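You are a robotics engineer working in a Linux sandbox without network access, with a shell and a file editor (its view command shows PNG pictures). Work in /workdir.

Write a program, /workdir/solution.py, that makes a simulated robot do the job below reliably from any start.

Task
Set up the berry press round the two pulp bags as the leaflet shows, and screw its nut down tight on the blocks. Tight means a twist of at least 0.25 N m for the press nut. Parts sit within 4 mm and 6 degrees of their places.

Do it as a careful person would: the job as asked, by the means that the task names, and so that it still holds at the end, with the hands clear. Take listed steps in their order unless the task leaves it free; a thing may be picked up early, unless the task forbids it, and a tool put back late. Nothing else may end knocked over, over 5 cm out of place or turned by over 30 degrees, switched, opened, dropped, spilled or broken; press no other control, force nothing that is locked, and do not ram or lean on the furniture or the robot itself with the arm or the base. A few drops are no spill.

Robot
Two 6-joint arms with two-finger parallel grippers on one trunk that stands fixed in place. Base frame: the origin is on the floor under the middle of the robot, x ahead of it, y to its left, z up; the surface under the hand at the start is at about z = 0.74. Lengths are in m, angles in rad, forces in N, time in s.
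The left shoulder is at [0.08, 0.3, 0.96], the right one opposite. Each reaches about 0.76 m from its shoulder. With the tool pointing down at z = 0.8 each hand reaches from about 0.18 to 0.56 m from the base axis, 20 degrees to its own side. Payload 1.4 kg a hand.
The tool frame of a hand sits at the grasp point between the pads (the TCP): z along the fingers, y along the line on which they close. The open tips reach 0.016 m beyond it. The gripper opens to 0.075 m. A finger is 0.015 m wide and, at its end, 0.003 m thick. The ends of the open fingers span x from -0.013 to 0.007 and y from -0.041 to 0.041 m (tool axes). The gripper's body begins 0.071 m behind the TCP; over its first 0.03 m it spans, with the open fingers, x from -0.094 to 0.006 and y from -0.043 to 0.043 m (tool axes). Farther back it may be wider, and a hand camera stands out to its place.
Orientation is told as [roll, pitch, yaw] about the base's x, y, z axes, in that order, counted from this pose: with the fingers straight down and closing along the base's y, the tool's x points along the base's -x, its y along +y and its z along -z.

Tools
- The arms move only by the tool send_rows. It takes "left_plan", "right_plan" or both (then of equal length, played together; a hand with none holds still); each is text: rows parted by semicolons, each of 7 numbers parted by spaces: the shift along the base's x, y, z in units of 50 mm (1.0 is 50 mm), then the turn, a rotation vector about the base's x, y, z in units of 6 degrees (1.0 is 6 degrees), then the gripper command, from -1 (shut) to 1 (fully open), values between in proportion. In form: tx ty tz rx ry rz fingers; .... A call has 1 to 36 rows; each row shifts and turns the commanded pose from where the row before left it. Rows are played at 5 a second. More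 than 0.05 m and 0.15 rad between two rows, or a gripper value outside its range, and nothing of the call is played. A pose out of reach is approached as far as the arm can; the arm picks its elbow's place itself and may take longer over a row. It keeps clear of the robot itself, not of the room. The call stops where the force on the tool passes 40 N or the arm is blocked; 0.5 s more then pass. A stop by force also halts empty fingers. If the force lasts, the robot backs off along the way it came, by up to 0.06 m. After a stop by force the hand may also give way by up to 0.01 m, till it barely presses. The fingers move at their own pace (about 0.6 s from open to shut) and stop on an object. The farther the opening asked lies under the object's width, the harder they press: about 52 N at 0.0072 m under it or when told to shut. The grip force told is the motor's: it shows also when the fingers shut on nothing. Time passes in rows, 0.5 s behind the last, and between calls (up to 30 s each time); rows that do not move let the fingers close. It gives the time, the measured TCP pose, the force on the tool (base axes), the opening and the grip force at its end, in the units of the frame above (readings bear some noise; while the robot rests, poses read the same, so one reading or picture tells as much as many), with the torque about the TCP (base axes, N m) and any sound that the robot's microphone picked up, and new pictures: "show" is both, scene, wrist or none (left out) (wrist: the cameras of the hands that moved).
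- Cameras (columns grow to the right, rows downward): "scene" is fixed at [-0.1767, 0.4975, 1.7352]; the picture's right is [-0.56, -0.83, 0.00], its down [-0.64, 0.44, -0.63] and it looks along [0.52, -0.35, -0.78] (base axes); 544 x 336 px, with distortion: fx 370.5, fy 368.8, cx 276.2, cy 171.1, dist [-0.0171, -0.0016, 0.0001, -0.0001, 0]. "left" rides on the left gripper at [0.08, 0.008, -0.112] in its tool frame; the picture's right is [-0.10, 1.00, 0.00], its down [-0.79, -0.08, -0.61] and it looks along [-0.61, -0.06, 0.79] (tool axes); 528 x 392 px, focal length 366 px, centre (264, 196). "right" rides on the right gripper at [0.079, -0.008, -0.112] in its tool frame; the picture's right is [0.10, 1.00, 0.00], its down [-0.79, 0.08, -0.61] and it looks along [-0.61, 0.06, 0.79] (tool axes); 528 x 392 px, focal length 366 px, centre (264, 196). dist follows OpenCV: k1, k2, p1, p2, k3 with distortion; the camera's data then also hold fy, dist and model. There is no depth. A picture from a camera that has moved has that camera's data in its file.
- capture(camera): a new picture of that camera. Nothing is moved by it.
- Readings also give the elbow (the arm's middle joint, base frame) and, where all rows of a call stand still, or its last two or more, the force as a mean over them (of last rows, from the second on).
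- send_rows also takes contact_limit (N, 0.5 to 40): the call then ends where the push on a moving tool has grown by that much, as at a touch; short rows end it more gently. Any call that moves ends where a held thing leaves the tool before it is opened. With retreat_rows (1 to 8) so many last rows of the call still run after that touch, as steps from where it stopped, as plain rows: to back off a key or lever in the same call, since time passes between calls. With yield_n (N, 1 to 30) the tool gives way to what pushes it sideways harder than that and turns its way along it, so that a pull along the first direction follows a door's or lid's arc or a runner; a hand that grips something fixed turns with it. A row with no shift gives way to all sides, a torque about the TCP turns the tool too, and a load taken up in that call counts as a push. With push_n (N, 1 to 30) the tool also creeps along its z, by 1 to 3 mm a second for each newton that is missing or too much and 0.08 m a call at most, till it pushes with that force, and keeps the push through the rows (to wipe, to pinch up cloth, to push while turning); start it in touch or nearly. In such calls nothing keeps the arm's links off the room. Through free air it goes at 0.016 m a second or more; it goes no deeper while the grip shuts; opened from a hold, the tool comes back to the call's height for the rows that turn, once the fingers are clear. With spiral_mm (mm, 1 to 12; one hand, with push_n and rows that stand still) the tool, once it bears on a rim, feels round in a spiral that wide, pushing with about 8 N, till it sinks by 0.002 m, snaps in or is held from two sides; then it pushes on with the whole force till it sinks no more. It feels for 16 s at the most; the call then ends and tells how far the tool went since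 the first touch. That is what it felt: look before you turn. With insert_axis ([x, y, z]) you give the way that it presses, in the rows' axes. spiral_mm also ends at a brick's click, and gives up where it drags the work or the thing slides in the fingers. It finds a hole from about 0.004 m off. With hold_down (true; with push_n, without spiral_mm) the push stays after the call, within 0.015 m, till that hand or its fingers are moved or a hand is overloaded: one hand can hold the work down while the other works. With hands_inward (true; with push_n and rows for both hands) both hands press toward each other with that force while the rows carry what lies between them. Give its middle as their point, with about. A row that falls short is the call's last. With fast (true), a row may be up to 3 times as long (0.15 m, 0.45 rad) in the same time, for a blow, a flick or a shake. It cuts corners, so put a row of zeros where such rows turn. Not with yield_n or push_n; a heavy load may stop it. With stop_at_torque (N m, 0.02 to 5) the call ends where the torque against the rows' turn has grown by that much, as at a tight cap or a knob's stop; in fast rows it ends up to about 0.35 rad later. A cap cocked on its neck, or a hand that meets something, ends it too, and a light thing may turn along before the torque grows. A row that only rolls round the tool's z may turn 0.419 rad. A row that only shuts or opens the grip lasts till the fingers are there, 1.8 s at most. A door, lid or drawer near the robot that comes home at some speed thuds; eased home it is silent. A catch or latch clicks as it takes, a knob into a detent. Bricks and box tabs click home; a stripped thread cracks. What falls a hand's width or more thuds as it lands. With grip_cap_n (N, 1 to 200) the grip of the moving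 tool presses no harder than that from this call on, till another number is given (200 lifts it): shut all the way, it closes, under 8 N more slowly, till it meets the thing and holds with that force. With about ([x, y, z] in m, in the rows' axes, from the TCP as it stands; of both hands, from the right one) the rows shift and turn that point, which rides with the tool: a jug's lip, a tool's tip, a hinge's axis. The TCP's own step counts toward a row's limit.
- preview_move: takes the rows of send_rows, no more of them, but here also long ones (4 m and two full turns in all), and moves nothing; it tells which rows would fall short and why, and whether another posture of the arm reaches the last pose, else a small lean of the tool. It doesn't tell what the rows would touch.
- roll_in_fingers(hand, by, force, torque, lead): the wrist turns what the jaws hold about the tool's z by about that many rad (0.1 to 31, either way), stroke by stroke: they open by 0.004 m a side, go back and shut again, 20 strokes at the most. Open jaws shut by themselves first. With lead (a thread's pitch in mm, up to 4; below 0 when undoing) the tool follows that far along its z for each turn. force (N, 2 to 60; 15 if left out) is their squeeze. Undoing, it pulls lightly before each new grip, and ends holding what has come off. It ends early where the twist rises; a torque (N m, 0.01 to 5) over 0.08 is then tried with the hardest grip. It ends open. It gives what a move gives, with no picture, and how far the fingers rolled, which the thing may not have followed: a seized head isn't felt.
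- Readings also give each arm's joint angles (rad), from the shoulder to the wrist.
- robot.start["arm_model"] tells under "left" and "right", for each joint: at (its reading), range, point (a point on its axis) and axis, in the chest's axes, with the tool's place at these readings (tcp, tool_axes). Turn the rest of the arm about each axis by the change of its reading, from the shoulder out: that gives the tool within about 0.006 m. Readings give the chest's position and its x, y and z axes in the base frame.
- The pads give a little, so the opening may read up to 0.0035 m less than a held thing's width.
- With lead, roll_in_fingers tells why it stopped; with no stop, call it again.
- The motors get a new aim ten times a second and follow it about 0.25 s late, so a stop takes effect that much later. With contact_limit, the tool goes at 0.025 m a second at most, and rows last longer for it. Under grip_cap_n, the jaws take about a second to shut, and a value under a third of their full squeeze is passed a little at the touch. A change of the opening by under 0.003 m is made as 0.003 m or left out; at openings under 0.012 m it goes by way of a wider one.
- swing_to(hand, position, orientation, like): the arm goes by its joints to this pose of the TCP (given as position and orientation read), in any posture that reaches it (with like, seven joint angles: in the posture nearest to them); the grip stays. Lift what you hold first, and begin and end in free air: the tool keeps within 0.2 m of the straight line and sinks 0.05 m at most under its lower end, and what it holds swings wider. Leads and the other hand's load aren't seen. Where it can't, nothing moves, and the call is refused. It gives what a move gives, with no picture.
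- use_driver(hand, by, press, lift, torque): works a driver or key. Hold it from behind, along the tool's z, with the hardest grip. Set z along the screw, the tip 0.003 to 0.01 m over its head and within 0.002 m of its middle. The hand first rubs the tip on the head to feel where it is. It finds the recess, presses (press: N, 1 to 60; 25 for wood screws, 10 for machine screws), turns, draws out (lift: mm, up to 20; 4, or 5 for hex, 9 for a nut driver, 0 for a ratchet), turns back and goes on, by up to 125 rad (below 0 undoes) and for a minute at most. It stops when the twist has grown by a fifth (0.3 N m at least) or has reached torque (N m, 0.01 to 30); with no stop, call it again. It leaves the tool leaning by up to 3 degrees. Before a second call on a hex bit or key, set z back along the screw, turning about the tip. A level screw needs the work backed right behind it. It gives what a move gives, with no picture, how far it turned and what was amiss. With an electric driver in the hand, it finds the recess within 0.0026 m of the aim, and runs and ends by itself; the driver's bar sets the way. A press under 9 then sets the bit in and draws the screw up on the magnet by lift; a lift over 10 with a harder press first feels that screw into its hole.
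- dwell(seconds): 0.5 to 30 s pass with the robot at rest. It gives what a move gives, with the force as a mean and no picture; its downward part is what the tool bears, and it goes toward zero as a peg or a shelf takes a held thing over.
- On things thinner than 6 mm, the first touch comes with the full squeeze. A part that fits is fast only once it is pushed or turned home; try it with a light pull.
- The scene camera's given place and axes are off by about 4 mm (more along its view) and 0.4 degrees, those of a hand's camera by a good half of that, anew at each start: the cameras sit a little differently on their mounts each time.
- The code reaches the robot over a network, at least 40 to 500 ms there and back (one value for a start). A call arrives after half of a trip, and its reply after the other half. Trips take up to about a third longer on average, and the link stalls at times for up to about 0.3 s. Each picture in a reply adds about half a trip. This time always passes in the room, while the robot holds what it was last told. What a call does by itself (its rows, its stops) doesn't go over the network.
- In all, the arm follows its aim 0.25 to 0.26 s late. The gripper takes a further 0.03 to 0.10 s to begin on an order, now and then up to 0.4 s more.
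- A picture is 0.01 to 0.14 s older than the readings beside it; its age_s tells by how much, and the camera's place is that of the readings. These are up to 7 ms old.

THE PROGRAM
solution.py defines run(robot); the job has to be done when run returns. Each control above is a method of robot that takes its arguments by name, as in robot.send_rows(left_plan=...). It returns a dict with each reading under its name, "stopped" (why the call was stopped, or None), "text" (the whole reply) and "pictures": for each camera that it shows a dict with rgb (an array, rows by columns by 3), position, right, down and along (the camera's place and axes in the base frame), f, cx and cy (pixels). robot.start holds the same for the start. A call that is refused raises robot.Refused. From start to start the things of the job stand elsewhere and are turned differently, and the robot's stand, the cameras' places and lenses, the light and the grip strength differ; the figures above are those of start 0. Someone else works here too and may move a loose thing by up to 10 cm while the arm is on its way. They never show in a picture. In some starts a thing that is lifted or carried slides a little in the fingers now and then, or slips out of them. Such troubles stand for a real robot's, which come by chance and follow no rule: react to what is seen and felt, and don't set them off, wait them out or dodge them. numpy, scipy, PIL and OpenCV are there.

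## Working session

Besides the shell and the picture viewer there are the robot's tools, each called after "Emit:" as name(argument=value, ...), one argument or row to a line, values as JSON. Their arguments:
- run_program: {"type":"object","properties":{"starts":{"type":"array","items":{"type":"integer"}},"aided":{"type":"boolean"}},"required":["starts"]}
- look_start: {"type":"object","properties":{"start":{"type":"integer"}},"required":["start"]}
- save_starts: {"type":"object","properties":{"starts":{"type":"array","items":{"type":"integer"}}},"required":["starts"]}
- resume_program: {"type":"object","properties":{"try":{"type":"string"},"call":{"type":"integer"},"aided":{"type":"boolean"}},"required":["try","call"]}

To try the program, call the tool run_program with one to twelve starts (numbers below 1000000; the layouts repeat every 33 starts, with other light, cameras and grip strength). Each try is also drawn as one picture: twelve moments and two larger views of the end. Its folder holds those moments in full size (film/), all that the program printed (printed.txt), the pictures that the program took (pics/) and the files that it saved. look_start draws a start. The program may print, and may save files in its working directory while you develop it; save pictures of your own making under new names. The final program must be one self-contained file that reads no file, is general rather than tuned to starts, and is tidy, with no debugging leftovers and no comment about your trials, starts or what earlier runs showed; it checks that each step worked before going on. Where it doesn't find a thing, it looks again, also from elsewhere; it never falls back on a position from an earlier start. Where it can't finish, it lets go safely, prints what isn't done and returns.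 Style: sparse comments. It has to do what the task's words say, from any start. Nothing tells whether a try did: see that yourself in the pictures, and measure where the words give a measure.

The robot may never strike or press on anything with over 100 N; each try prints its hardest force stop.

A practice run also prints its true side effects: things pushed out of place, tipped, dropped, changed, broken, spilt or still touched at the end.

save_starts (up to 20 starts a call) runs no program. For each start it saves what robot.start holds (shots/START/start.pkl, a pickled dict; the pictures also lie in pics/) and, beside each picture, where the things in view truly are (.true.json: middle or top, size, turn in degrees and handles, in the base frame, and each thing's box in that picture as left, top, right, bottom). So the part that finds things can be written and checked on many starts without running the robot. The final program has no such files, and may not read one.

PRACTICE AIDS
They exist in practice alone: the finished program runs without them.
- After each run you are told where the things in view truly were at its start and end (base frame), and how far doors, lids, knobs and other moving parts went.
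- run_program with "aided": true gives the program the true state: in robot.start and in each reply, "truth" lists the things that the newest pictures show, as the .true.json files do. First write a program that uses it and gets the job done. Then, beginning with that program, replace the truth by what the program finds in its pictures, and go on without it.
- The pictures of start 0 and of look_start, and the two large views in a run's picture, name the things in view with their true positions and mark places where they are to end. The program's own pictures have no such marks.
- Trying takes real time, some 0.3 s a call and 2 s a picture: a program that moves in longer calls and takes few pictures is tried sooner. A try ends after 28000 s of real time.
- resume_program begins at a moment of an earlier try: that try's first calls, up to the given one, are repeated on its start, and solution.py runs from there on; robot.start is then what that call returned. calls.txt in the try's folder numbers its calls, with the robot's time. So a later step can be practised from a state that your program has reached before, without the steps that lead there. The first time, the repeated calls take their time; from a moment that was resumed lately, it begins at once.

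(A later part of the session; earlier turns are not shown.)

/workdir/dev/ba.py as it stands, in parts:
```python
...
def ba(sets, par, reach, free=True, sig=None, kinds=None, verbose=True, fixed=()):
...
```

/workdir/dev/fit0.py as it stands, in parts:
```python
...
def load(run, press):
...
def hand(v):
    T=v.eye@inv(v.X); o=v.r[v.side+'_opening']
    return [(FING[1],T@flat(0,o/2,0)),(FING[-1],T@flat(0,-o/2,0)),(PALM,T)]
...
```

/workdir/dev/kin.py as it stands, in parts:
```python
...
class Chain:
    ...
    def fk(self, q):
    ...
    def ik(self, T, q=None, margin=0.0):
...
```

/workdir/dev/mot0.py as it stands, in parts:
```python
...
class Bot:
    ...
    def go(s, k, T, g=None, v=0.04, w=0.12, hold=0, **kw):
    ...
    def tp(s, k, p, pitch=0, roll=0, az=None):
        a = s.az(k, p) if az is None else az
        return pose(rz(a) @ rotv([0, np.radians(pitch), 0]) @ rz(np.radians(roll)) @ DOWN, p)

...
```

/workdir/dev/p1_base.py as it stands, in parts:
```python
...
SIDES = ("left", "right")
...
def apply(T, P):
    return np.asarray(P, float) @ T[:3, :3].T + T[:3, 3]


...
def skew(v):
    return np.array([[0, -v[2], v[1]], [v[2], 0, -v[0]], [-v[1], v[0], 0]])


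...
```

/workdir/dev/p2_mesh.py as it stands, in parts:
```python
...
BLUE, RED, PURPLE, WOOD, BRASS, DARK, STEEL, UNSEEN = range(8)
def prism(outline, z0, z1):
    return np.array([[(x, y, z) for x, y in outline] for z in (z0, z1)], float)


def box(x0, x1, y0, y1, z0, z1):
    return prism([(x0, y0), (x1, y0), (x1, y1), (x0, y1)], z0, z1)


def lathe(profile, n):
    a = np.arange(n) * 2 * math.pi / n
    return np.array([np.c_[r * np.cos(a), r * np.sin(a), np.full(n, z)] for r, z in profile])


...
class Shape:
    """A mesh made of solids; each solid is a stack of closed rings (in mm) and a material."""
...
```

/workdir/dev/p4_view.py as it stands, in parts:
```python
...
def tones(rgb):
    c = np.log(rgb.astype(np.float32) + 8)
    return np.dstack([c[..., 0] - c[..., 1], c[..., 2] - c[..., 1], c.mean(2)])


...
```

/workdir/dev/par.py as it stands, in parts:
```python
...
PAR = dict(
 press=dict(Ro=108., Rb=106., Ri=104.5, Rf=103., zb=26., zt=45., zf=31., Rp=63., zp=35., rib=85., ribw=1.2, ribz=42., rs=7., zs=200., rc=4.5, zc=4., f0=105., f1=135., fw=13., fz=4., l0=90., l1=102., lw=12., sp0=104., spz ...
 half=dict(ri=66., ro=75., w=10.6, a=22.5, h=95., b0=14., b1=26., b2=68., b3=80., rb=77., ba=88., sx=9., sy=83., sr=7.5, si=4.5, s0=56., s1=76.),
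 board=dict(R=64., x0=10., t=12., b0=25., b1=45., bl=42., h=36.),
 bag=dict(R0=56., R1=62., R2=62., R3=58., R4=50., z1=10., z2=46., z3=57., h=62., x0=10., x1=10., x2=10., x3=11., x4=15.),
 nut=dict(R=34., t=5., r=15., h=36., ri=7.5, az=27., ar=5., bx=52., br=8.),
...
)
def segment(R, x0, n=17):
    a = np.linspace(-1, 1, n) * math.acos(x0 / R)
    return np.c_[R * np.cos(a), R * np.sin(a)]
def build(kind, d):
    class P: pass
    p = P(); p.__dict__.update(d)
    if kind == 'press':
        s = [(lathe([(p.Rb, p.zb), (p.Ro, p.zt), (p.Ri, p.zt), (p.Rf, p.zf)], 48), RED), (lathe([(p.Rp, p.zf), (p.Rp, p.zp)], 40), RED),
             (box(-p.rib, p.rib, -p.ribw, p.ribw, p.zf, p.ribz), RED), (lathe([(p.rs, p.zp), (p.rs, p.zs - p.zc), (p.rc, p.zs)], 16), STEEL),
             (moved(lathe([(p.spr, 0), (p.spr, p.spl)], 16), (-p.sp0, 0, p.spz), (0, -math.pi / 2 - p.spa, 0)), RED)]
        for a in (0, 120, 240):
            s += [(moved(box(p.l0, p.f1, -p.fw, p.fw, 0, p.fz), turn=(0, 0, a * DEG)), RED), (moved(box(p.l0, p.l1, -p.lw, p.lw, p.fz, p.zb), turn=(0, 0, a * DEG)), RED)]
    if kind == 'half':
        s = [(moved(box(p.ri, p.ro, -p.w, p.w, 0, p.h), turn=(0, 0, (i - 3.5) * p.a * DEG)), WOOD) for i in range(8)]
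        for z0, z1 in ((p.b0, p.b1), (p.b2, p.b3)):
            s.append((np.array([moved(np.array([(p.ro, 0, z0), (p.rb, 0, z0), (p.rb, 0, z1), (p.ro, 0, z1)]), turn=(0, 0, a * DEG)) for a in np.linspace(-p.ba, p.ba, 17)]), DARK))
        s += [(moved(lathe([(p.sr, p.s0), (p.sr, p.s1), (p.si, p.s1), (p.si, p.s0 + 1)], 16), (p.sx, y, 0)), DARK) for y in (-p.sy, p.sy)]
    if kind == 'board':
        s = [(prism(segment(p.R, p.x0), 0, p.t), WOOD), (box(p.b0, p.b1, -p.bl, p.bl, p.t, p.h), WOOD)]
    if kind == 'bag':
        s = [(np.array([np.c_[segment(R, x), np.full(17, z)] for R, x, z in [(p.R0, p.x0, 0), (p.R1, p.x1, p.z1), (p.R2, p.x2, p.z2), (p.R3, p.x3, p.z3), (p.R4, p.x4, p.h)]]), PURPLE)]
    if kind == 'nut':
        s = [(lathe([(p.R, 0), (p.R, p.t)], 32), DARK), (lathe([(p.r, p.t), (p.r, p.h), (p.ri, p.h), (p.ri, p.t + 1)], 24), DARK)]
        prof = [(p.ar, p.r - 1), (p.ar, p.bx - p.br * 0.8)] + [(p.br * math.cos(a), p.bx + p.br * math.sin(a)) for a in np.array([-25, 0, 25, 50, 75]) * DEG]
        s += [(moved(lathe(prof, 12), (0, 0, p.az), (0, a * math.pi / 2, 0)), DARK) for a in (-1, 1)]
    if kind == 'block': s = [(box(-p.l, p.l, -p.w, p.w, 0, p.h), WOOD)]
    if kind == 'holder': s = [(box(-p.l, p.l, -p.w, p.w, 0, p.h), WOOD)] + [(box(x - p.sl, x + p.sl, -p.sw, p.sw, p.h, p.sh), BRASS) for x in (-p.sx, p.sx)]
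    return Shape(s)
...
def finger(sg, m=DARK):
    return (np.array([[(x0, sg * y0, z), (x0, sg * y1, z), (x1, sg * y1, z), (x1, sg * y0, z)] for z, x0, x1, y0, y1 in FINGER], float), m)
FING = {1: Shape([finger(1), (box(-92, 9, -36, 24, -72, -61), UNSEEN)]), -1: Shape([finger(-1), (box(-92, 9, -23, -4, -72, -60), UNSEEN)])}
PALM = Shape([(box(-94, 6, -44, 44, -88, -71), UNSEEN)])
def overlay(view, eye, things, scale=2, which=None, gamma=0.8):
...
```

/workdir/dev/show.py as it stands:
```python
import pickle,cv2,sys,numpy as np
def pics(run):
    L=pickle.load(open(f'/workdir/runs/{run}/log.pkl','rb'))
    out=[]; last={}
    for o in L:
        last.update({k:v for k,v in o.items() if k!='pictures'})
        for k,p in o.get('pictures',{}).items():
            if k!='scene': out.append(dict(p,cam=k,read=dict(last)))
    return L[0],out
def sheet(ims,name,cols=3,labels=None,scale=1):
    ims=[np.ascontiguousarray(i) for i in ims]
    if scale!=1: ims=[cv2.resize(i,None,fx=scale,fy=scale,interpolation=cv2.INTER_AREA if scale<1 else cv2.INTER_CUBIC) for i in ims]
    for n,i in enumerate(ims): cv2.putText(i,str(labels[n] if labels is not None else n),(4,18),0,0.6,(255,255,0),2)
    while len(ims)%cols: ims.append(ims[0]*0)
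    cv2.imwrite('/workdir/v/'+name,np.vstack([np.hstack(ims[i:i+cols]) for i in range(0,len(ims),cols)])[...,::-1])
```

View /workdir/v/a.png

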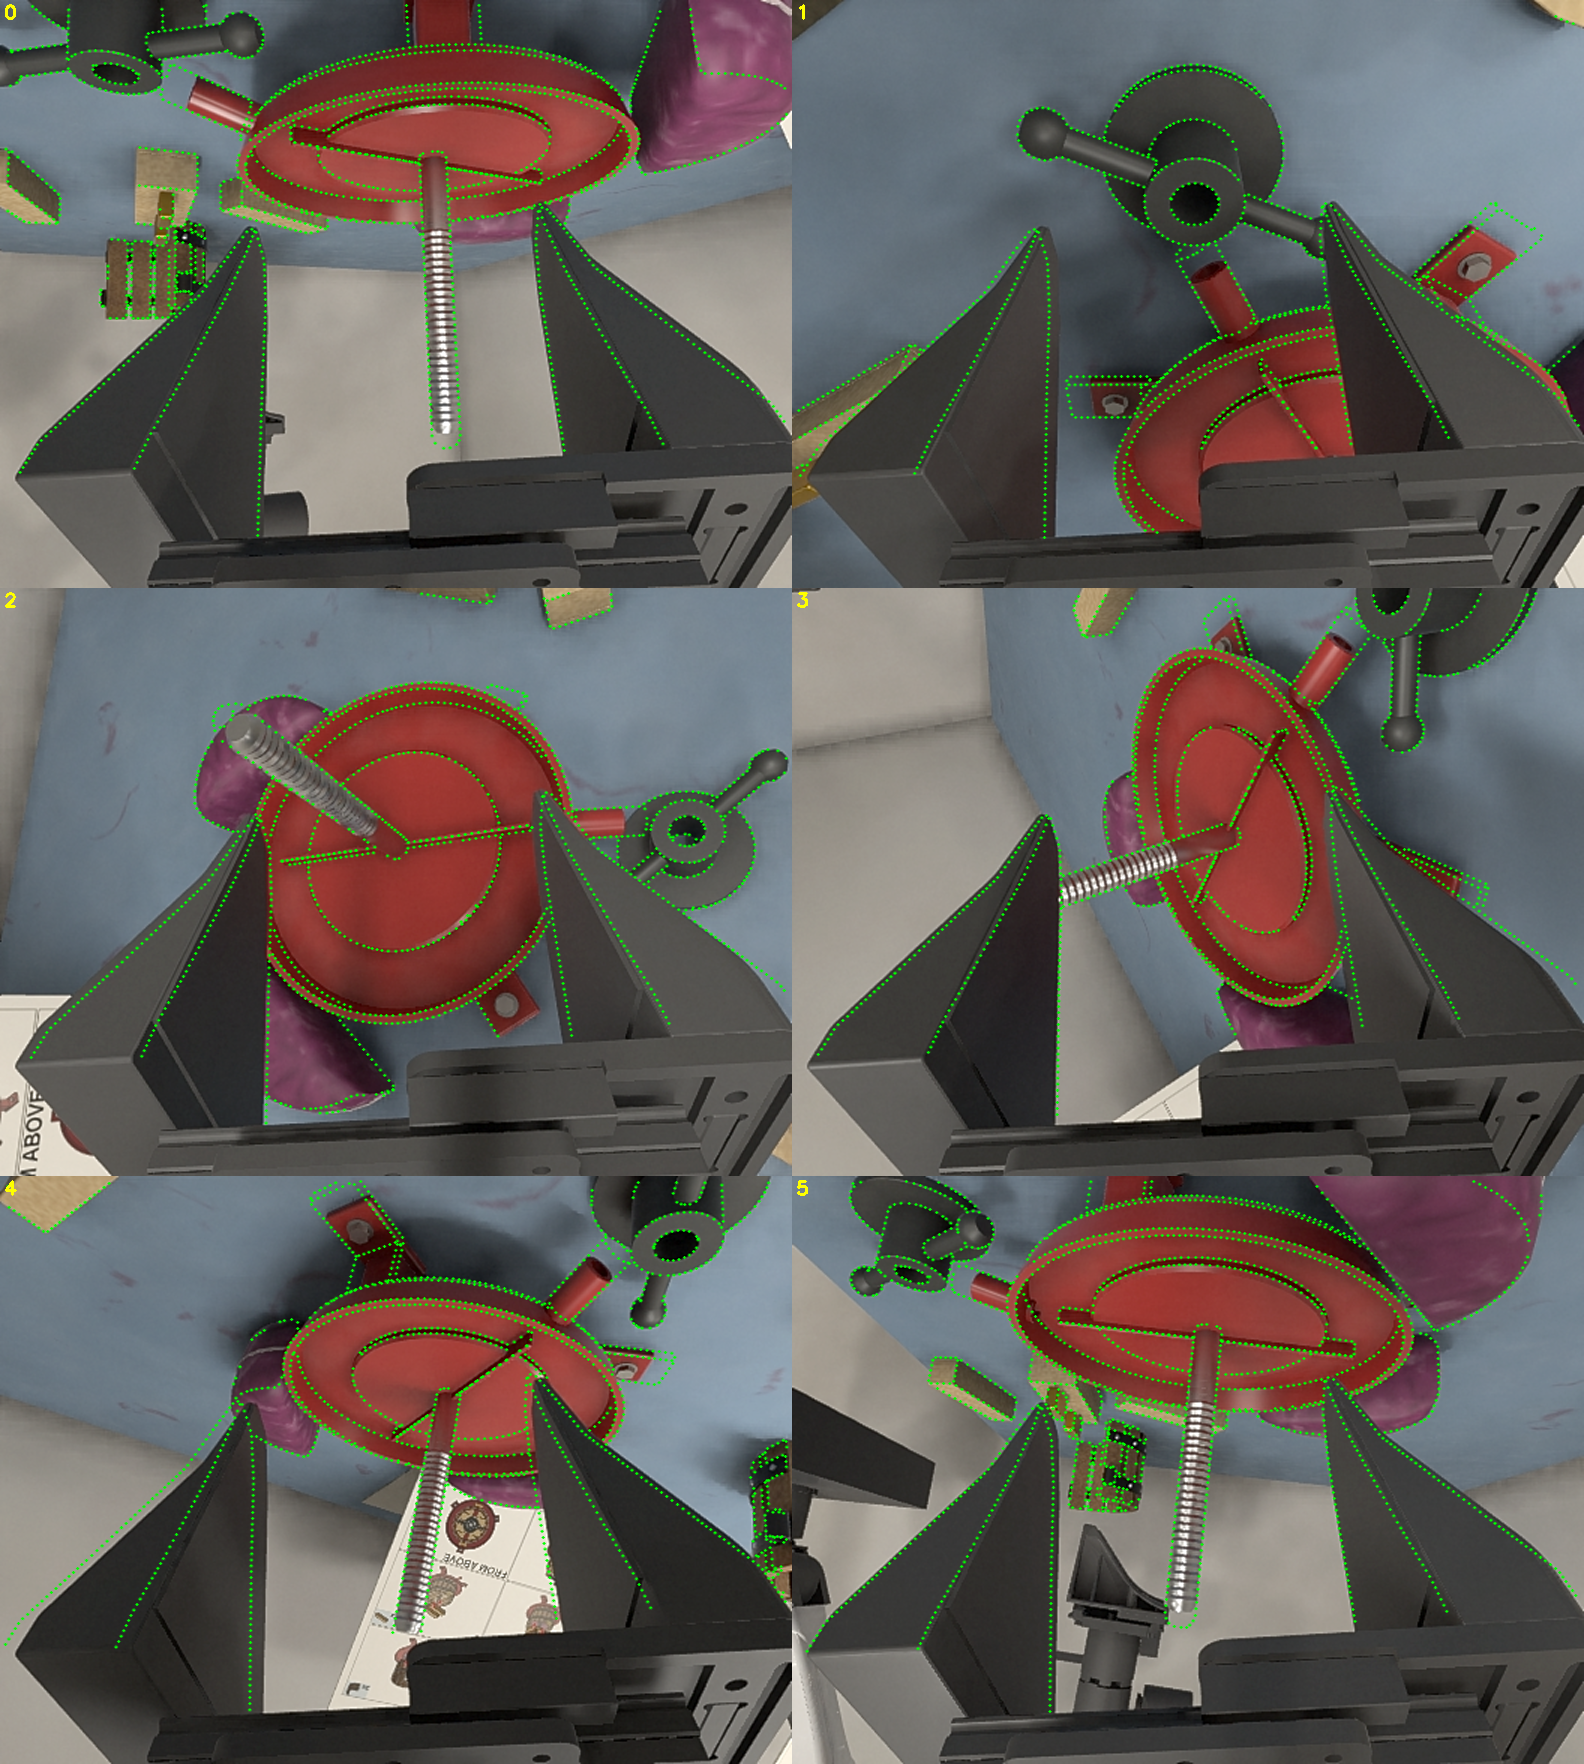

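```bash
cd /workdir/dev && python3 - <<'EOF'
import re
s=open('par.py').read()
s=s.replace("box(p.ri, p.ro, -p.w, p.w, 0, p.h)","box(p.ri, p.ro, -p.w, p.w, p.z0, p.h)").replace("prism(segment(p.R, p.x0), 0, p.t)","prism(segment(p.R, p.x0), p.z0, p.t)")
s=s.replace("box(-p.l, p.l, -p.w, p.w, 0, p.h)","box(-p.l, p.l, -p.w, p.w, p.z0, p.h)").replace("[(p.R0, p.x0, 0)","[(p.R0, p.x0, p.z0)").replace("lathe([(p.R, 0), (p.R, p.t)]","lathe([(p.R, p.z0), (p.R, p.t)]")
s=s.replace("def segment","for k in PAR: PAR[k]['z0'] = 0.3\ndef segment")
s=s.replace("(box(-92, 9, -36, 24, -72, -61), UNSEEN)]), -1: Shape([finger(-1), (box(-92, 9, -23, -4, -72, -60), UNSEEN)])","(box(-92, 9, -36, 24, -72, -60), UNSEEN)]), -1: Shape([finger(-1), (box(-92, 9, -24, 36, -72, -60), UNSEEN)])")
open('par.py','w').write(s)
EOF
cat > ba2.py <<'EOF'
from ba import *
sets,par=pickle.load(open('ba.pkl','rb'))
views=[v for s in sets for v in s[1]]
for v in views: v.chance=v.chance.astype(np.float32)
for s in sets:
    for k in SIDES:
        X=[v.X for v in s[1] if v.side==k][0]
        for v in s[1]:
            if v.side==k: v.X=X
for k in par: par[k]['z0']=0.3
par['press'].update(f1=122.,spl=26.,zs=193.,ribw=1.,rs=7.,l0=80.,l1=86.,lw=12.,fz=5.)
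par['block']['h']=25.75; par['half']['h']=94.7; par['board']['h']=35.75; par['nut']['h']=36.; par['holder'].update(h=27.9,sh=47.6); par['bag'].update(h=62.)
fixed=[('block','h'),('half','h'),('board','h'),('nut','h'),('holder','h'),('bag','h'),('press','ribw'),('nut','z0')]
for reach in (8,6,5,5,4,4,4,3,3,3): ba(sets,par,reach,True,fixed=fixed,sig=0.6,verbose=reach==3)
for k in par: print(k,{n:round(float(x),2) for n,x in par[k].items()})
for v in views: v.chance=v.chance.astype(np.float16)
pickle.dump((sets,par),open('/workdir/dev/ba2.pkl','wb'))
SH={k:build(k,par[k]) for k in par}
V=[views[i] for i in (3,11,18,22,47,58)]
sheet([overlay(v,v.eye,[(SH[k],T) for k,T,_ in v.objs]+hand(v),2)[:520,130:930] for v in V],'a.png',2)
EOF
python3 ba2.py | cut -c1-700
```

```text
3 {'bag': np.float64(0.56), 'half': np.float64(0.66), 'block': np.float64(0.76), 'holder': np.float64(0.72), 'press': np.float64(0.6), 'board': np.float64(0.75), 'nut': np.float64(0.71)} [(array([0.4902, 0.03  ]), 0.0), (array([ 0.4902, -0.07  ]), -0.1)]
3 {'bag': np.float64(0.68), 'half': np.float64(0.66), 'block': np.float64(0.76), 'holder': np.float64(0.72), 'press': np.float64(0.61), 'board': np.float64(0.75), 'nut': np.float64(0.71)} [(array([0.4902, 0.03  ]), 0.0), (array([ 0.4902, -0.07  ]), -0.1)]
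3 {'bag': np.float64(0.65), 'half': np.float64(0.66), 'block': np.float64(0.76), 'holder': np.float64(0.72), 'press': np.float64(0.61), 'board': np.float64(0.75), 'nut': np.float64(0.71)} [(array([0.4902, 0.03  ]), 0.0), (array([ 0.4902, -0.07  ]), -0.1)]
press {'Ro': 105.08, 'Rb': 97.16, 'Ri': 100.88, 'Rf': 100.74, 'zb': 34.25, 'zt': 53.97, 'zf': 39.05, 'Rp': 63.8, 'zp': 42.45, 'rib': 81.55, 'ribw': 1.0, 'ribz': 47.84, 'rs': 7.59, 'zs': 192.99, 'rc': 5.68, 'zc': 4.03, 'f0': 105.0, 'f1': 121.13, 'fw': 13.92, 'fz': 6.36, 'l0': 78.03, 'l1': 88.4, 'lw': 10.9, 'sp0': 103.83, 'spz': 38.79, 'spl': 24.72, 'spa': 0.28, 'spr': 7.83, 'z0': 0.3}
half {'ri': 66.24, 'ro': 74.82, 'w': 10.51, 'a': 22.03, 'h': 94.7, 'b0': 14.17, 'b1': 26.33, 'b2': 66.28, 'b3': 78.39, 'rb': 77.72, 'ba': 85.4, 'sx': 11.5, 'sy': 83.23, 'sr': 6.83, 'si': 4.65, 's0': 59.72, 's1': 79.42, 'z0': 1.24}
board {'R': 63.07, 'x0': 8.89, 't': 14.04, 'b0': 25.37, 'b1': 42.63, 'bl': 40.65, 'h': 35.75, 'z0': 0.72}
bag {'R0': 55.99, 'R1': 61.49, 'R2': 62.35, 'R3': 59.82, 'R4': 51.09, 'z1': 12.1, 'z2': 44.05, 'z3': 57.41, 'h': 62.0, 'x0': 17.43, 'x1': 10.77, 'x2': 10.55, 'x3': 12.55, 'x4': 17.53, 'z0': 0.54}
nut {'R': 34.08, 't': 5.87, 'r': 16.93, 'h': 36.0, 'ri': 8.18, 'az': 26.17, 'ar': 4.96, 'bx': 53.03, 'br': 8.33, 'z0': 0.3}
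block {'l': 54.74, 'w': 12.76, 'h': 25.75, 'z0': 1.03}
holder {'l': 55.91, 'w': 19.97, 'h': 27.9, 'sx': 33.04, 'sl': 16.23, 'sw': 4.31, 'sh': 47.79, 'z0': 0.48}
```

View /workdir/v/a.png

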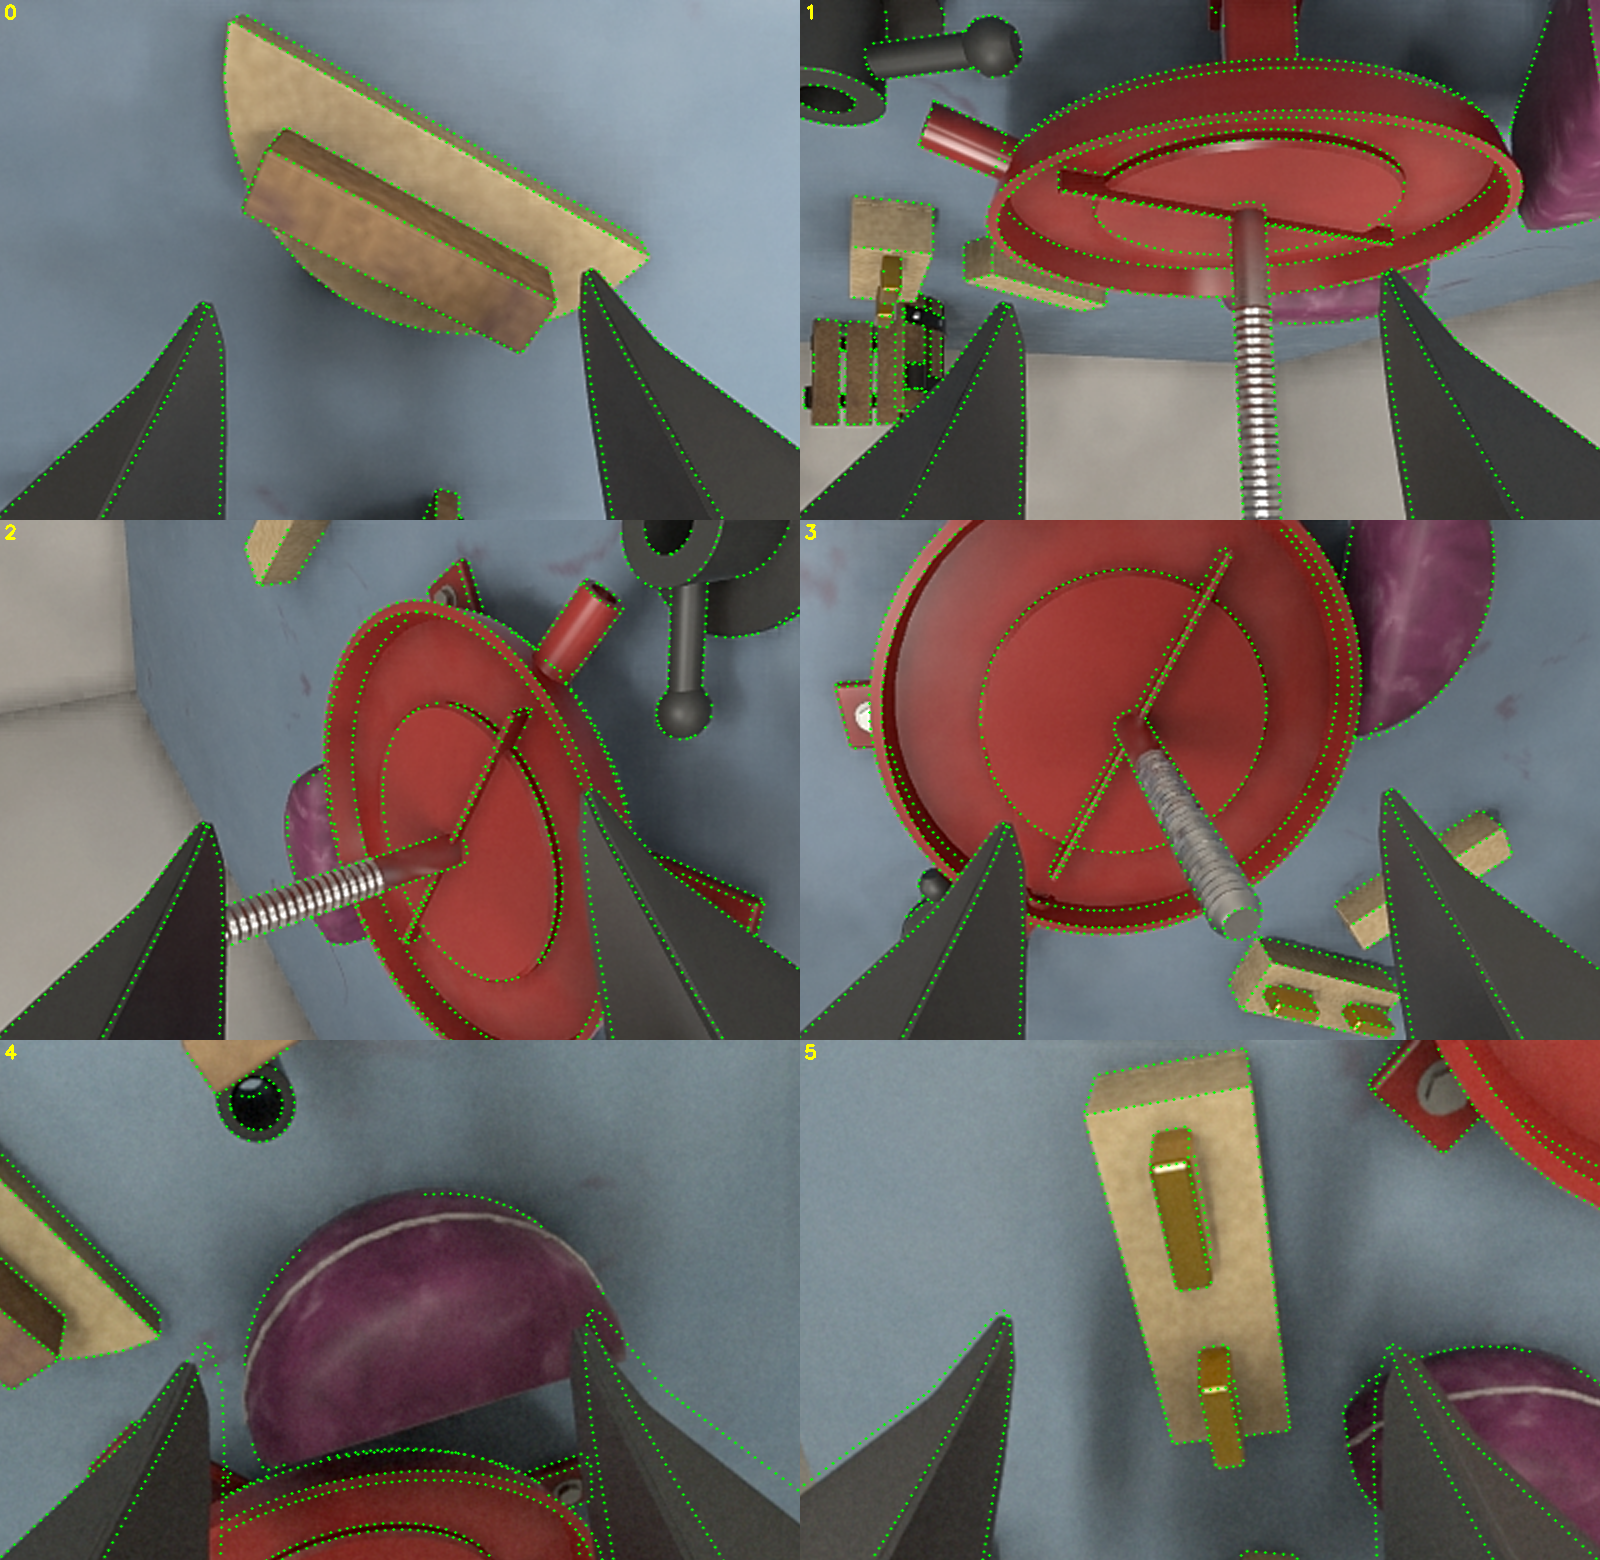

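```bash
cd /workdir/dev && cat > err.py <<'EOF'
from ba import *
from kin import Chain
np.set_printoptions(linewidth=200,suppress=True)
sets,par=pickle.load(open('ba2.pkl','rb'))
for run,s in zip(('006_start0','007_start4'),sets):
    st,_=pics(run)
    for k in SIDES:
        c=Chain(st,k); rows=[]; prev=None
        for v in s[1]:
            if v.side!=k: continue
            q=np.array(v.r[k+'_joint angles'])[Chain.J]
            q=c.ik(v.read@inv(v.X),q,margin=-1)[0]; qt=c.ik(v.eye@inv(v.X),q,margin=-1)[0]
            sd=np.sqrt(np.diag(np.linalg.inv(v.H)))
            e=gap(v.read@inv(v.X),v.eye@inv(v.X))
            print(k,q.round(2),'dq',((qt-q)*1000).round(0),'tcp',(e[:3]*1000).round(1),(e[3:]/DEG).round(1),'sd',round(sd[:3].max()*1000,1))
EOF
python3 err.py
```

```text
left [ 0.    0.47  1.62  1.05  1.58 -0.01] dq [ -1. -13.   1.   3. -22. -64.] tcp [-0.2 -0.3  3.8] [-1.2 -0.5 -3.6] sd 0.3
left [-0.13  0.56  1.46  1.1   1.6   0.05] dq [ -6. -13.   3.   2. -24. -65.] tcp [-0.7  0.8  3.9] [-1.2 -0.5 -3.5] sd 0.3
left [-0.38  0.39  2.02  0.83  1.53 -0.03] dq [ -1. -13.  -3.   9. -24. -70.] tcp [ 1.2 -0.3  4.2] [-1.4 -1.2 -3.8] sd 0.7
left [-0.36  0.31  2.12  0.74  1.53 -0.15] dq [ -5. -15.  -0.   9. -24. -61.] tcp [0.3 0.  3.8] [-1.2 -1.  -3.2] sd 0.6
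left [-0.36  0.38  2.04  0.8   1.53 -0.2 ] dq [ -4. -15.  -2.   5. -24. -65.] tcp [2.1 0.6 4. ] [-1.2 -1.4 -3.4] sd 0.6
left [-0.17  0.38  2.05  0.82  1.66 -0.66] dq [ -1. -18.   1.   1. -27. -58.] tcp [ 3.6 -1.6  3.1] [-1.7 -1.  -3.1] sd 0.4
left [-0.01  0.39  1.74  0.89  1.72 -1.18] dq [  1. -15.   3.   7. -28. -59.] tcp [ 1.1 -4.1  2.9] [-1.2  0.2 -3.6] sd 0.3
left [ 0.49  0.17  2.29  0.64  1.5  -0.59] dq [  7. -11. -11.  17. -12. -62.] tcp [ 2.  -2.7  4.5] [-0.7 -0.2 -3.9] sd 0.5
left [ 0.8   0.62  1.85  1.04  1.83 -0.51] dq [  9.  21. -37.  22.  -9. -46.] tcp [ 3.6 -6.6  0.3] [-0.2  1.7 -2.7] sd 0.5
left [ 0.71  0.3   2.18  0.8   1.69 -1.2 ] dq [  7.   5. -22.  16. -13. -57.] tcp [ 3.1 -6.6  1.9] [-0.7  1.  -3.5] sd 0.7
left [ 0.23  0.1   2.33  0.09  1.05 -0.5 ] dq [ -5. -18.   4.   8. -14. -74.] tcp [1.  1.9 4.5] [ 0.9 -2.8 -3.2] sd 0.2
left [0.75 0.59 1.68 0.83 1.61 0.4 ] dq [ -3.  -2.  -8.   7.  -7. -64.] tcp [1.9 1.8 2.5] [-0.2  0.1 -3.5] sd 0.3
left [0.29 0.38 2.07 0.83 1.44 0.43] dq [  1.  -9.  -9.   7.  -8. -60.] tcp [2.1 0.3 3.8] [-1.2 -0.8 -3.4] sd 0.5
left [-0.14  0.5   1.54  1.07  1.63  1.1 ] dq [ -4. -17.  13.  -1. -19. -66.] tcp [-4.8 -1.   3.8] [-0.9 -0.3 -3.6] sd 0.3
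left [-0.49  0.51  1.69  0.99  1.13  1.57] dq [-11. -15.  13.  -0. -23. -76.] tcp [-5.  -1.2  4.9] [-0.3 -2.4 -3.2] sd 0.4
left [0.14 0.24 2.15 0.2  0.72 1.92] dq [ -7. -12.   6.   9. -12. -74.] tcp [-5.3  1.9  2.3] [ 0.4 -3.1 -2.3] sd 0.4
left [ 0.34 -0.01  2.51  0.55  1.53  1.92] dq [  4. -21.   1.  10. -10. -57.] tcp [-3.8 -2.4  4.5] [-0.5 -0.6 -3.5] sd 0.5
left [ 0.15  0.16  2.45 -0.13  0.77  1.03] dq [ -5. -17.   9.   3.  -9. -68.] tcp [-3.4  2.4  1. ] [ 0.8 -3.3 -2.2] sd 0.5
left [1.02 0.49 1.53 0.88 2.09 1.64] dq [  6.   9. -15.  20.  -3. -57.] tcp [-4.4  0.8 -1.2] [ 2.3  0.8 -3.2] sd 0.4
left [ 0.11  0.7   1.31  1.09  0.87 -1.19] dq [ -6.  -8.   1.   3. -19. -69.] tcp [3.1 0.4 4.1] [-1.2 -2.7 -2.7] sd 0.3
left [-0.22  0.52  1.54  1.09  1.38 -1.9 ] dq [ -2. -16.  13.  -2. -31. -65.] tcp [ 1.6 -5.2  2.9] [-1.5 -1.4 -3.5] sd 0.2
left [ 0.49  0.65  1.01  1.22  1.47 -1.91] dq [  3.  -7.  -2.   7. -14. -62.] tcp [-1.3 -4.9  3.9] [-0.1 -0.5 -3.8] sd 0.3
right [-0.    0.47  1.62  1.04  1.56 -0.01] dq [ -5. -54.  70. -73. -12.  42.] tcp [-0.4  2.1  0.2] [ 0.8 -3.2 -2.7] sd 0.3
right [-0.18  0.55  1.49  1.19  1.71  0.43] dq [-10. -47.  65. -77. -19.  29.] tcp [ 2.9  0.4 -1.7] [ 0.3 -3.7 -2.3] sd 0.3
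right [ 0.53  0.67  1.79  1.13  1.74 -0.22] dq [  9. -37.  55. -70. -18.  53.] tcp [-4.6  5.9 -5.5] [ 1.5 -3.1 -2.6] sd 2.2
right [ 1.    0.46  1.54  0.96  2.2  -0.28] dq [ 25. -36.  54. -53.  -4.  64.] tcp [-10.2   6.7  -2.5] [ 4.  -1.6 -1.5] sd 0.4
right [ 0.44  0.99  1.08  1.22  1.85 -0.86] dq [   6.  -68.  122. -108.  -12.   47.] tcp [-5.5  3.6 -2.4] [ 2.  -3.3 -2.3] sd 0.4
right [ 0.04  0.75  1.31  1.36  1.93 -0.79] dq [  -7.  -67.  107. -104.  -16.   40.] tcp [-5.1  1.  -4.9] [ 0.5 -4.4 -2.7] sd 0.3
right [-0.21  0.73  1.23  1.4   1.62 -0.97] dq [ -15.  -71.  113. -106.  -15.   29.] tcp [-3.7 -1.7 -3.3] [-0.2 -3.7 -2.7] sd 0.3
right [ 0.15  0.72  1.47  0.94  1.29 -1.45] dq [ -8. -60.  94. -87.  -8.  39.] tcp [-4.  -2.3  2.4] [ 0.8 -2.3 -2.6] sd 0.4
right [ 0.14  0.56  1.51  0.88  0.94 -1.51] dq [ -2. -55.  81. -73.  -6.  35.] tcp [-5.  -0.6  3.5] [ 0.9 -1.4 -1.6] sd 0.4
right [-0.26  0.24  1.93  0.84  1.52 -1.04] dq [-17. -53.  63. -64. -23.  25.] tcp [-3.2 -0.4  0.7] [ 0.7 -3.3 -2.2] sd 0.3
right [ 0.4   0.13  2.36  0.74  1.5  -1.7 ] dq [ -3. -60.  56. -52. -11.  44.] tcp [-3.6 -0.5  1.6] [ 1.6 -2.6 -2.7] sd 0.4
right [ 0.64  0.21  1.78  0.71  1.69 -0.97] dq [ 14. -54.  61. -58.  -6.  48.] tcp [-7.4  3.9  3.9] [ 3.2 -1.7 -1.5] sd 0.5
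right [-0.04  0.54  1.56  1.18  1.81 -1.74] dq [-15. -61.  85. -84. -19.  31.] tcp [-5.  -2.7 -0.2] [ 0.7 -3.9 -2.7] sd 0.3
right [ 0.53  0.69  0.93  1.3   1.55 -1.47] dq [  8. -74. 115. -92.  -6.  43.] tcp [-5.2  2.5  3.4] [ 2.2 -2.  -1.9] sd 0.5
right [ 0.7  -0.07  2.64 -0.3   1.78 -0.73] dq [ 20. -50.  42. -39.   6.  48.] tcp [-7.5  3.2  6.3] [ 3.5 -1.2 -0.8] sd 0.5
right [ 0.31  0.01  2.57 -0.23  1.07  0.76] dq [ 12. -62.  38. -32.   5.  43.] tcp [-4.8  2.9 12.3] [ 2.  -1.5 -1.1] sd 0.4
right [0.35 0.12 2.37 0.7  1.72 1.35] dq [ 13. -41.  34. -47.  -7.  54.] tcp [3.4 6.4 1.7] [ 1.6 -3.2 -2.3] sd 0.3
right [0.18 0.73 1.46 0.93 1.62 1.25] dq [ -4. -45.  64. -73.  -6.  45.] tcp [4.1 0.7 3.3] [ 1.  -3.1 -2.8] sd 0.4
right [0.98 0.61 1.27 1.13 2.04 1.34] dq [ 25. -23.  35. -50.   3.  64.] tcp [-5.3 12.2  1.6] [ 3.3 -1.8 -1.8] sd 0.4
left [-0.    0.47  1.62  1.04  1.57 -0.01] dq [-22.  32. -37.  39. -24. -15.] tcp [-0.2  3.9 -1.1] [-1.4  1.9  0.4] sd 0.4
left [0.29 1.06 0.72 1.2  1.34 0.65] dq [-17.  46. -73.  77. -17. -12.] tcp [-3.5  7.8 -3. ] [-0.1  2.8  0.2] sd 0.3
left [0.37 0.55 1.77 0.31 1.54 1.19] dq [-17.  24. -22.  45. -23. -14.] tcp [-3.6  6.2 -7.8] [ 0.2  2.8 -0.4] sd 0.4
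left [0.39 0.52 1.85 0.23 1.58 1.4 ] dq [-23.  28. -22.  42. -28. -19.] tcp [-2.   8.1 -9.5] [ 0.2  2.8 -0.4] sd 0.3
left [0.21 0.69 1.53 0.59 1.23 1.82] dq [-15.  22. -27.  47. -22.  -6.] tcp [-2.2  4.8 -3.8] [-0.6  2.5  0.1] sd 0.5
left [ 0.49  0.76  1.27  0.81  1.58 -1.22] dq [-26.  42. -59.  58. -24. -13.] tcp [ 3.1  8.8 -6.5] [0.  2.6 0.4] sd 0.4
left [ 0.45  1.08  0.64  1.3   1.49 -1.43] dq [ -19.   97. -172.  112.  -21.  -11.] tcp [ 2.3  6.  -5.9] [-0.1  2.4  0.3] sd 0.3
left [ 0.45  0.5   1.89  0.17  1.48 -1.34] dq [-24.  36. -45.  56. -34. -16.] tcp [ 2.4  5.3 -9. ] [ 0.   2.9 -0.4] sd 0.2
right [-0.    0.47  1.62  1.04  1.56 -0.01] dq [  2.   4.   2. -14.   8. -38.] tcp [ 2.5 -2.2 -2.2] [-0.5 -0.5  2.3] sd 0.3
right [-0.02  0.85  1.31  1.33  1.32  0.61] dq [  3.  -8.  29. -43.   8. -47.] tcp [-0.5 -2.  -6.2] [ 0.4 -1.9  2.8] sd 0.5
right [-0.1   0.76  1.28  1.09  1.37  0.88] dq [  3.  -0.  14. -16.   6. -45.] tcp [-2.  -0.8 -3.9] [-0.4 -0.6  2.7] sd 0.7
right [0.04 0.55 1.6  0.84 1.62 1.28] dq [ -4. -10.  26. -26.   5. -42.] tcp [-2.7 -3.1 -2.4] [-0.6 -0.5  2.1] sd 0.4
right [-0.25  0.5   1.84  0.54  1.09  0.79] dq [  7.   1.   9. -17.   9. -34.] tcp [-1.   0.7 -4.1] [-1.2 -1.   1.9] sd 0.6
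right [0.4  0.33 2.1  0.58 1.16 0.73] dq [  4.   7.   5. -18.  12. -33.] tcp [ 0.9 -1.1 -4.6] [-0.4 -1.4  1.9] sd 0.3
right [-0.09 -0.    2.62  0.09  1.23  0.9 ] dq [  4.   4.  12. -27.  13. -35.] tcp [-0.3 -1.7 -3.6] [-1.6 -1.2  1.6] sd 0.3
right [ 0.03 -0.06  2.63  0.17  1.41  1.78] dq [  2.  -4.  22. -33.  12. -40.] tcp [-2.6 -1.2 -3.4] [-1.5 -1.2  1.9] sd 0.3
right [0.36 0.29 2.2  0.56 1.17 1.83] dq [ 11. -14.  34. -48.  26. -27.] tcp [-2.7 -1.  -4.7] [-0.8 -2.6  1.9] sd 0.4
right [0.24 0.34 1.96 0.87 1.67 1.84] dq [  6. -16.  28. -31.  12. -36.] tcp [-2.8 -0.2 -1.6] [-0.4 -1.   2.5] sd 0.3
right [-0.03  0.55  1.59  0.9   1.52  1.89] dq [ -1. -14.  33. -30.  13. -38.] tcp [-3.6 -2.  -2.7] [-1.  -0.7  2. ] sd 0.4
right [-0.34  1.12  0.89  1.38  0.88  0.29] dq [ 10. -10.  36. -46.   7. -33.] tcp [-0.2  2.2 -7.4] [-0.8 -2.2  2.1] sd 0.8
right [ 0.77  0.45  1.78  0.9   1.51 -0.9 ] dq [ 15.  10.  -6.  -8.  22. -17.] tcp [ 2.2  3.4 -1.8] [-0.7 -1.1  1.8] sd 0.4
right [ 0.62  0.16  2.37  0.38  1.95 -0.94] dq [ 18.  16.  -8.  -3.  17. -22.] tcp [ 2.   3.9 -0.4] [-1.4 -0.1  2. ] sd 0.4
right [ 0.16  0.24  2.11  0.64  1.4  -0.91] dq [ 16.   9.  -6.  -8.  17. -28.] tcp [ 4.1  1.9 -1.1] [-1.1 -0.8  2.3] sd 0.3
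right [ 0.61  0.06  2.39  0.28  1.35 -0.4 ] dq [ 10.  12. -11.  -1.  19. -38.] tcp [ 4.   0.7 -0.9] [-1.3 -1.4  2.1] sd 0.2
right [ 1.03  0.73  1.47  1.22  1.83 -1.54] dq [ 13.  13.  -3. -17.  16. -16.] tcp [ 0.8  5.7 -4.1] [-0.2 -0.6  1.9] sd 0.9
```

```bash
cd /workdir/dev && cat > err2.py <<'EOF'
from ba import *
from kin import Chain
np.set_printoptions(linewidth=200,suppress=True)
sets,par=pickle.load(open('ba2.pkl','rb'))
D=[]
for run,s in zip(('006_start0','007_start4'),sets):
    st,_=pics(run)
    for k in SIDES:
        c=Chain(st,k); rows=[]; prev=None
        for v in s[1]:
            if v.side!=k: continue
            q=np.array(v.r[k+'_joint angles'])[Chain.J]
            T=v.read@inv(v.X); q=c.ik(T,q,margin=-1)[0]
            e=gap(T,v.eye@inv(v.X)); _,J,pts=c.fk(q)
            A=np.eye(6); A[:3,3:]=-skew(v.eye[:3,3]-T[:3,3])
            C=np.linalg.inv(A.T@v.H@A)
            R=T[:3,:3]; Jt=np.kron(np.eye(2),R)
            # gravity lever
            m=[(pts[1]*.5+pts[2]*.5,1.3,1),(pts[2]*.5+pts[3]*.5,1.0,2),(pts[4],0.8,3),(apply(T,[-.044,0,-.09]),0.8,5)]
            tau=np.array([sum(w*np.cross(p-pts[j],[0,0,-9.8])@J[3:,j] for p,w,l in m if l>=j) for j in range(6)])
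            F=np.r_[v.r[k+'_contact_force'],v.r[k+'_wrist_torque']]
            rows.append(dict(e=e,C=C,J=J,Jt=Jt,q=q-c.q0,tau=tau,fr=J.T@F,T=T,base=pts[0]))
        D.append(rows)
def terms(r,model):
    out=[(r['J'],[.01]*6),(r['Jt'],[.003]*3+[.04]*3)]
    if 'gain' in model: out.append((r['J']*r['q'],[.01]*6))
    if 'sag' in model: out.append((r['J']*r['tau'],[.003]*6))
    if 'fr' in model: out.append((r['J']*r['fr'],[.003]*3+[.02]*3))
    if 'sin' in model: out+=[(r['J']*np.sin(r['q']),[.01]*6),(r['J']*np.cos(r['q']),[.01]*6)]
    if 'base' in model:
        A=np.eye(6); A[:3,3:]=-skew(r['T'][:3,3]-r['base']); out.append((A,[.003]*3+[.01]*3))
    return np.hstack([a for a,b in out]),np.concatenate([b for a,b in out])
for model in [(),('gain',),('sag',),('base',),('fr',),('gain','sag'),('gain','base'),('gain','sag','base'),('gain','sag','sin'),('gain','sag','base','fr')]:
    res=[]
    for rows in D:
        def solve(rs):
            sg=terms(rows[0],model)[1]; H=np.diag(1/sg**2); b=0
            for r in rs:
                A,_=terms(r,model); W=np.linalg.inv(r['C']+r['J']@r['J'].T*.0015**2); H=H+A.T@W@A; b=b+A.T@W@r['e']
            return np.linalg.solve(H,b)
        for i,r in enumerate(rows): res.append(r['e']-terms(r,model)[0]@solve(rows[:i]+rows[i+1:]))
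        if model in [('gain','sag')]: print((solve(rows)*1000).round(1).reshape(-1,6))
    res=np.array(res); print(model,'LOO rms mm',(res[:,:3].std(0)*1000).round(2),'deg',(res[:,3:].std(0)/DEG).round(2))
EOF
python3 err2.py
```

```text
() LOO rms mm [2.06 2.48 1.97] deg [0.39 0.3  0.24]
('gain',) LOO rms mm [1.4  1.35 1.16] deg [0.4  0.38 0.35]
('sag',) LOO rms mm [1.82 2.57 1.33] deg [0.38 0.32 0.24]
('base',) LOO rms mm [0.97 1.15 0.85] deg [0.25 0.28 0.23]
('fr',) LOO rms mm [2.   2.55 1.9 ] deg [0.4  0.32 0.28]
[[ -1.5   3.6 -18.6  -4.4 -18.2  -5.1]
 [ -1.2   2.5  -2.2   0.1  -3.5  58.9]
 [  1.8  16.8  -1.5  -3.7  -5.8  -0.4]
 [  0.   -1.3   5.1  -0.5  -3.    0. ]]
[[ -9.6 -34.1  74.2 -71.2 -11.3   4.3]
 [  0.4   4.2  -0.3   1.7  -2.9  35. ]
 [ 24.6  20.4 -26.5 -29.3  -7.1   1.3]
 [  0.   -1.5  -2.    3.5   0.7   0. ]]
[[-12.5  19.5 -16.6  39.9 -26.5  -2.2]
 [ -0.1   3.6  -3.1  -3.8  -1.6   7.4]
 [-15.8  -9.7  10.2   7.3  -7.7  -0. ]
 [  0.    2.1  -4.2   8.3   0.6   0. ]]
[[ 10.5  -5.1  -1.2 -15.3  16.3  -2.9]
 [ -2.3  -2.5   2.8  -6.2   3.7 -27.3]
 [ -0.6   8.   -2.9  -4.1  -5.8  -1.3]
 [  0.   -0.5   2.2   9.5   0.8  -0. ]]
('gain', 'sag') LOO rms mm [1.36 1.35 1.09] deg [0.4  0.36 0.35]
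('gain', 'base') LOO rms mm [0.88 1.11 0.73] deg [0.2  0.27 0.24]
('gain', 'sag', 'base') LOO rms mm [0.84 1.08 0.72] deg [0.21 0.24 0.24]
('gain', 'sag', 'sin') LOO rms mm [1.48 1.43 1.12] deg [0.39 0.36 0.37]
('gain', 'sag', 'base', 'fr') LOO rms mm [0.75 1.08 0.81] deg [0.21 0.25 0.27]
```

```bash
cd /workdir && cat > solution.py <<'EOF'
import sys, os
sys.path.insert(0, '/workdir/dev')
from mot0 import *
import io, contextlib
def run(robot):
    b = Bot(robot); rec = []; rng = np.random.default_rng(int(abs(robot.start['left_position'][1]) * 1e4))
    for k, sg in (('right', -1), ('left', 1)):
        c = b.ch[k]
        def goq(q, hold=0, **kw):
            with contextlib.redirect_stdout(io.StringIO()):
                o = b.go(k, c.fk(q)[0], hold=hold, **kw)
            qm = c.ik(b.T(k), b.q(k))[0]
            rec.append((k, q.copy(), qm, hold, b.q(k), o[k + '_contact_force'], o[k + '_wrist_torque'], o['clock']))
            return qm
        for p, pitch, roll in (([0.47, sg * 0.12, 0.97], -28, 0), ([0.36, sg * 0.3, 0.92], 0, 70)):
            q0 = c.ik(b.tp(k, p, pitch, roll))[0]
            goq(q0); q = q0.copy()
            for i in range(6): goq(q)
            for i in range(30):
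                q = q0 + (q - q0) * 0.7 + rng.normal(size=6) * np.array([1, 1, 1, 2, 2, 2]) * rng.choice([0.004, 0.012, 0.025])
                goq(q, hold=int(rng.choice([0, 2])))
        goq(c.q0)
    pickle.dump(rec, open('rec.pkl', 'wb'))
EOF
cat > dev/room.py <<'EOF'
import sys; sys.path.insert(0,'/workdir/dev')
from par import *
import pickle,json
from show import sheet
def topview(p,z,x=(-0.2,1.1),y=(-0.9,0.9),res=0.004):
    X,Y=np.meshgrid(np.arange(x[1],x[0],-res),np.arange(y[1],y[0],-res),indexing='ij')
    R=np.array([p['right'],p['down'],p['along']]); K=np.array([[p['f'],0,p['cx']],[0,p['fy'],p['cy']],[0,0,1]])
    C=(np.stack([X,Y,X*0+z],-1).reshape(-1,3)-p['position'])@R.T
    uv=cv2.projectPoints(C,np.zeros(3),np.zeros(3),K,np.array(p['dist']))[0].reshape(X.shape+(2,)).astype(np.float32)
    im=cv2.remap((255*(p['rgb']/255.)**.7).astype(np.uint8),uv,None,cv2.INTER_CUBIC)
    return im,X,Y
ims=[]
for i in range(33):
    d=pickle.load(open(f'/workdir/shots/{i}/start.pkl','rb')); p=d['pictures']['scene']
    im,X,Y=topview(p,0.79); t=tones(im); red=(t[...,0]>0.42)&(t[...,0]-t[...,1]>0.45)&(t[...,1]>-0.2)&(X>0.3)&(X<0.7)&(abs(Y)<0.3)
    blue=(t[...,1]-t[...,0]>0.1)
    disc=cv2.circle(np.zeros((53,53),np.float32),(26,26),25,1,-1)
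    sc=cv2.filter2D(red.astype(np.float32)-blue,-1,disc); a=np.unravel_index(sc.argmax(),sc.shape)
    im,X,Y=topview(p,0.74); t=tones(im); blue=cv2.morphologyEx((t[...,1]-t[...,0]>0.1).astype(np.uint8),cv2.MORPH_OPEN,np.ones((7,7)))
    n,lab,st,_=cv2.connectedComponentsWithStats(blue); m=np.isin(lab,1+np.flatnonzero(st[1:,4]>2000))
    (cx,cy),(w,h),an=cv2.minAreaRect(np.c_[X[m],Y[m]].astype(np.float32))
    print(i,'press %.3f %.3f'%(X[a],Y[a]),'table x %.2f %.2f y %.2f %.2f'%(X[m].min(),X[m].max(),Y[m].min(),Y[m].max()),'ang %.1f'%((an+45)%90-45))
    if i in (5,6,27,28,32,11,7,21):
        for x in np.arange(0,1.01,0.1): cv2.line(im,(0,int((1.1-x)/.004)),(450,int((1.1-x)/.004)),(255,255,0) if abs(x-.5)>.01 and x else (255,0,0),1)
        ims.append(im)
sheet(ims,'a.png',4,[5,6,7,11,21,27,28,32])
EOF
python3 dev/room.py
```

```text
0 press 0.488 -0.000 table x 0.22 0.93 y -0.59 0.62 ang 0.0
1 press 0.504 -0.036 table x 0.23 0.93 y -0.62 0.59 ang 0.0Traceback (most recent call last):
  File "/workdir/dev/room.py", line 22, in <module>
    print(i,'press %.3f %.3f'%(X[a],Y[a]),'table x %.2f %.2f y %.2f %.2f'%(X[m].min(),X[m].max(),Y[m].min(),Y[m].max()),'ang %.1f'%((an+45)%90-45))
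                                                                           ~~~~~~~~^^
    return umr_minimum(a, axis, None, out, keepdims, initial, where)
ValueError: zero-size array to reduction operation minimum which has no identity
```

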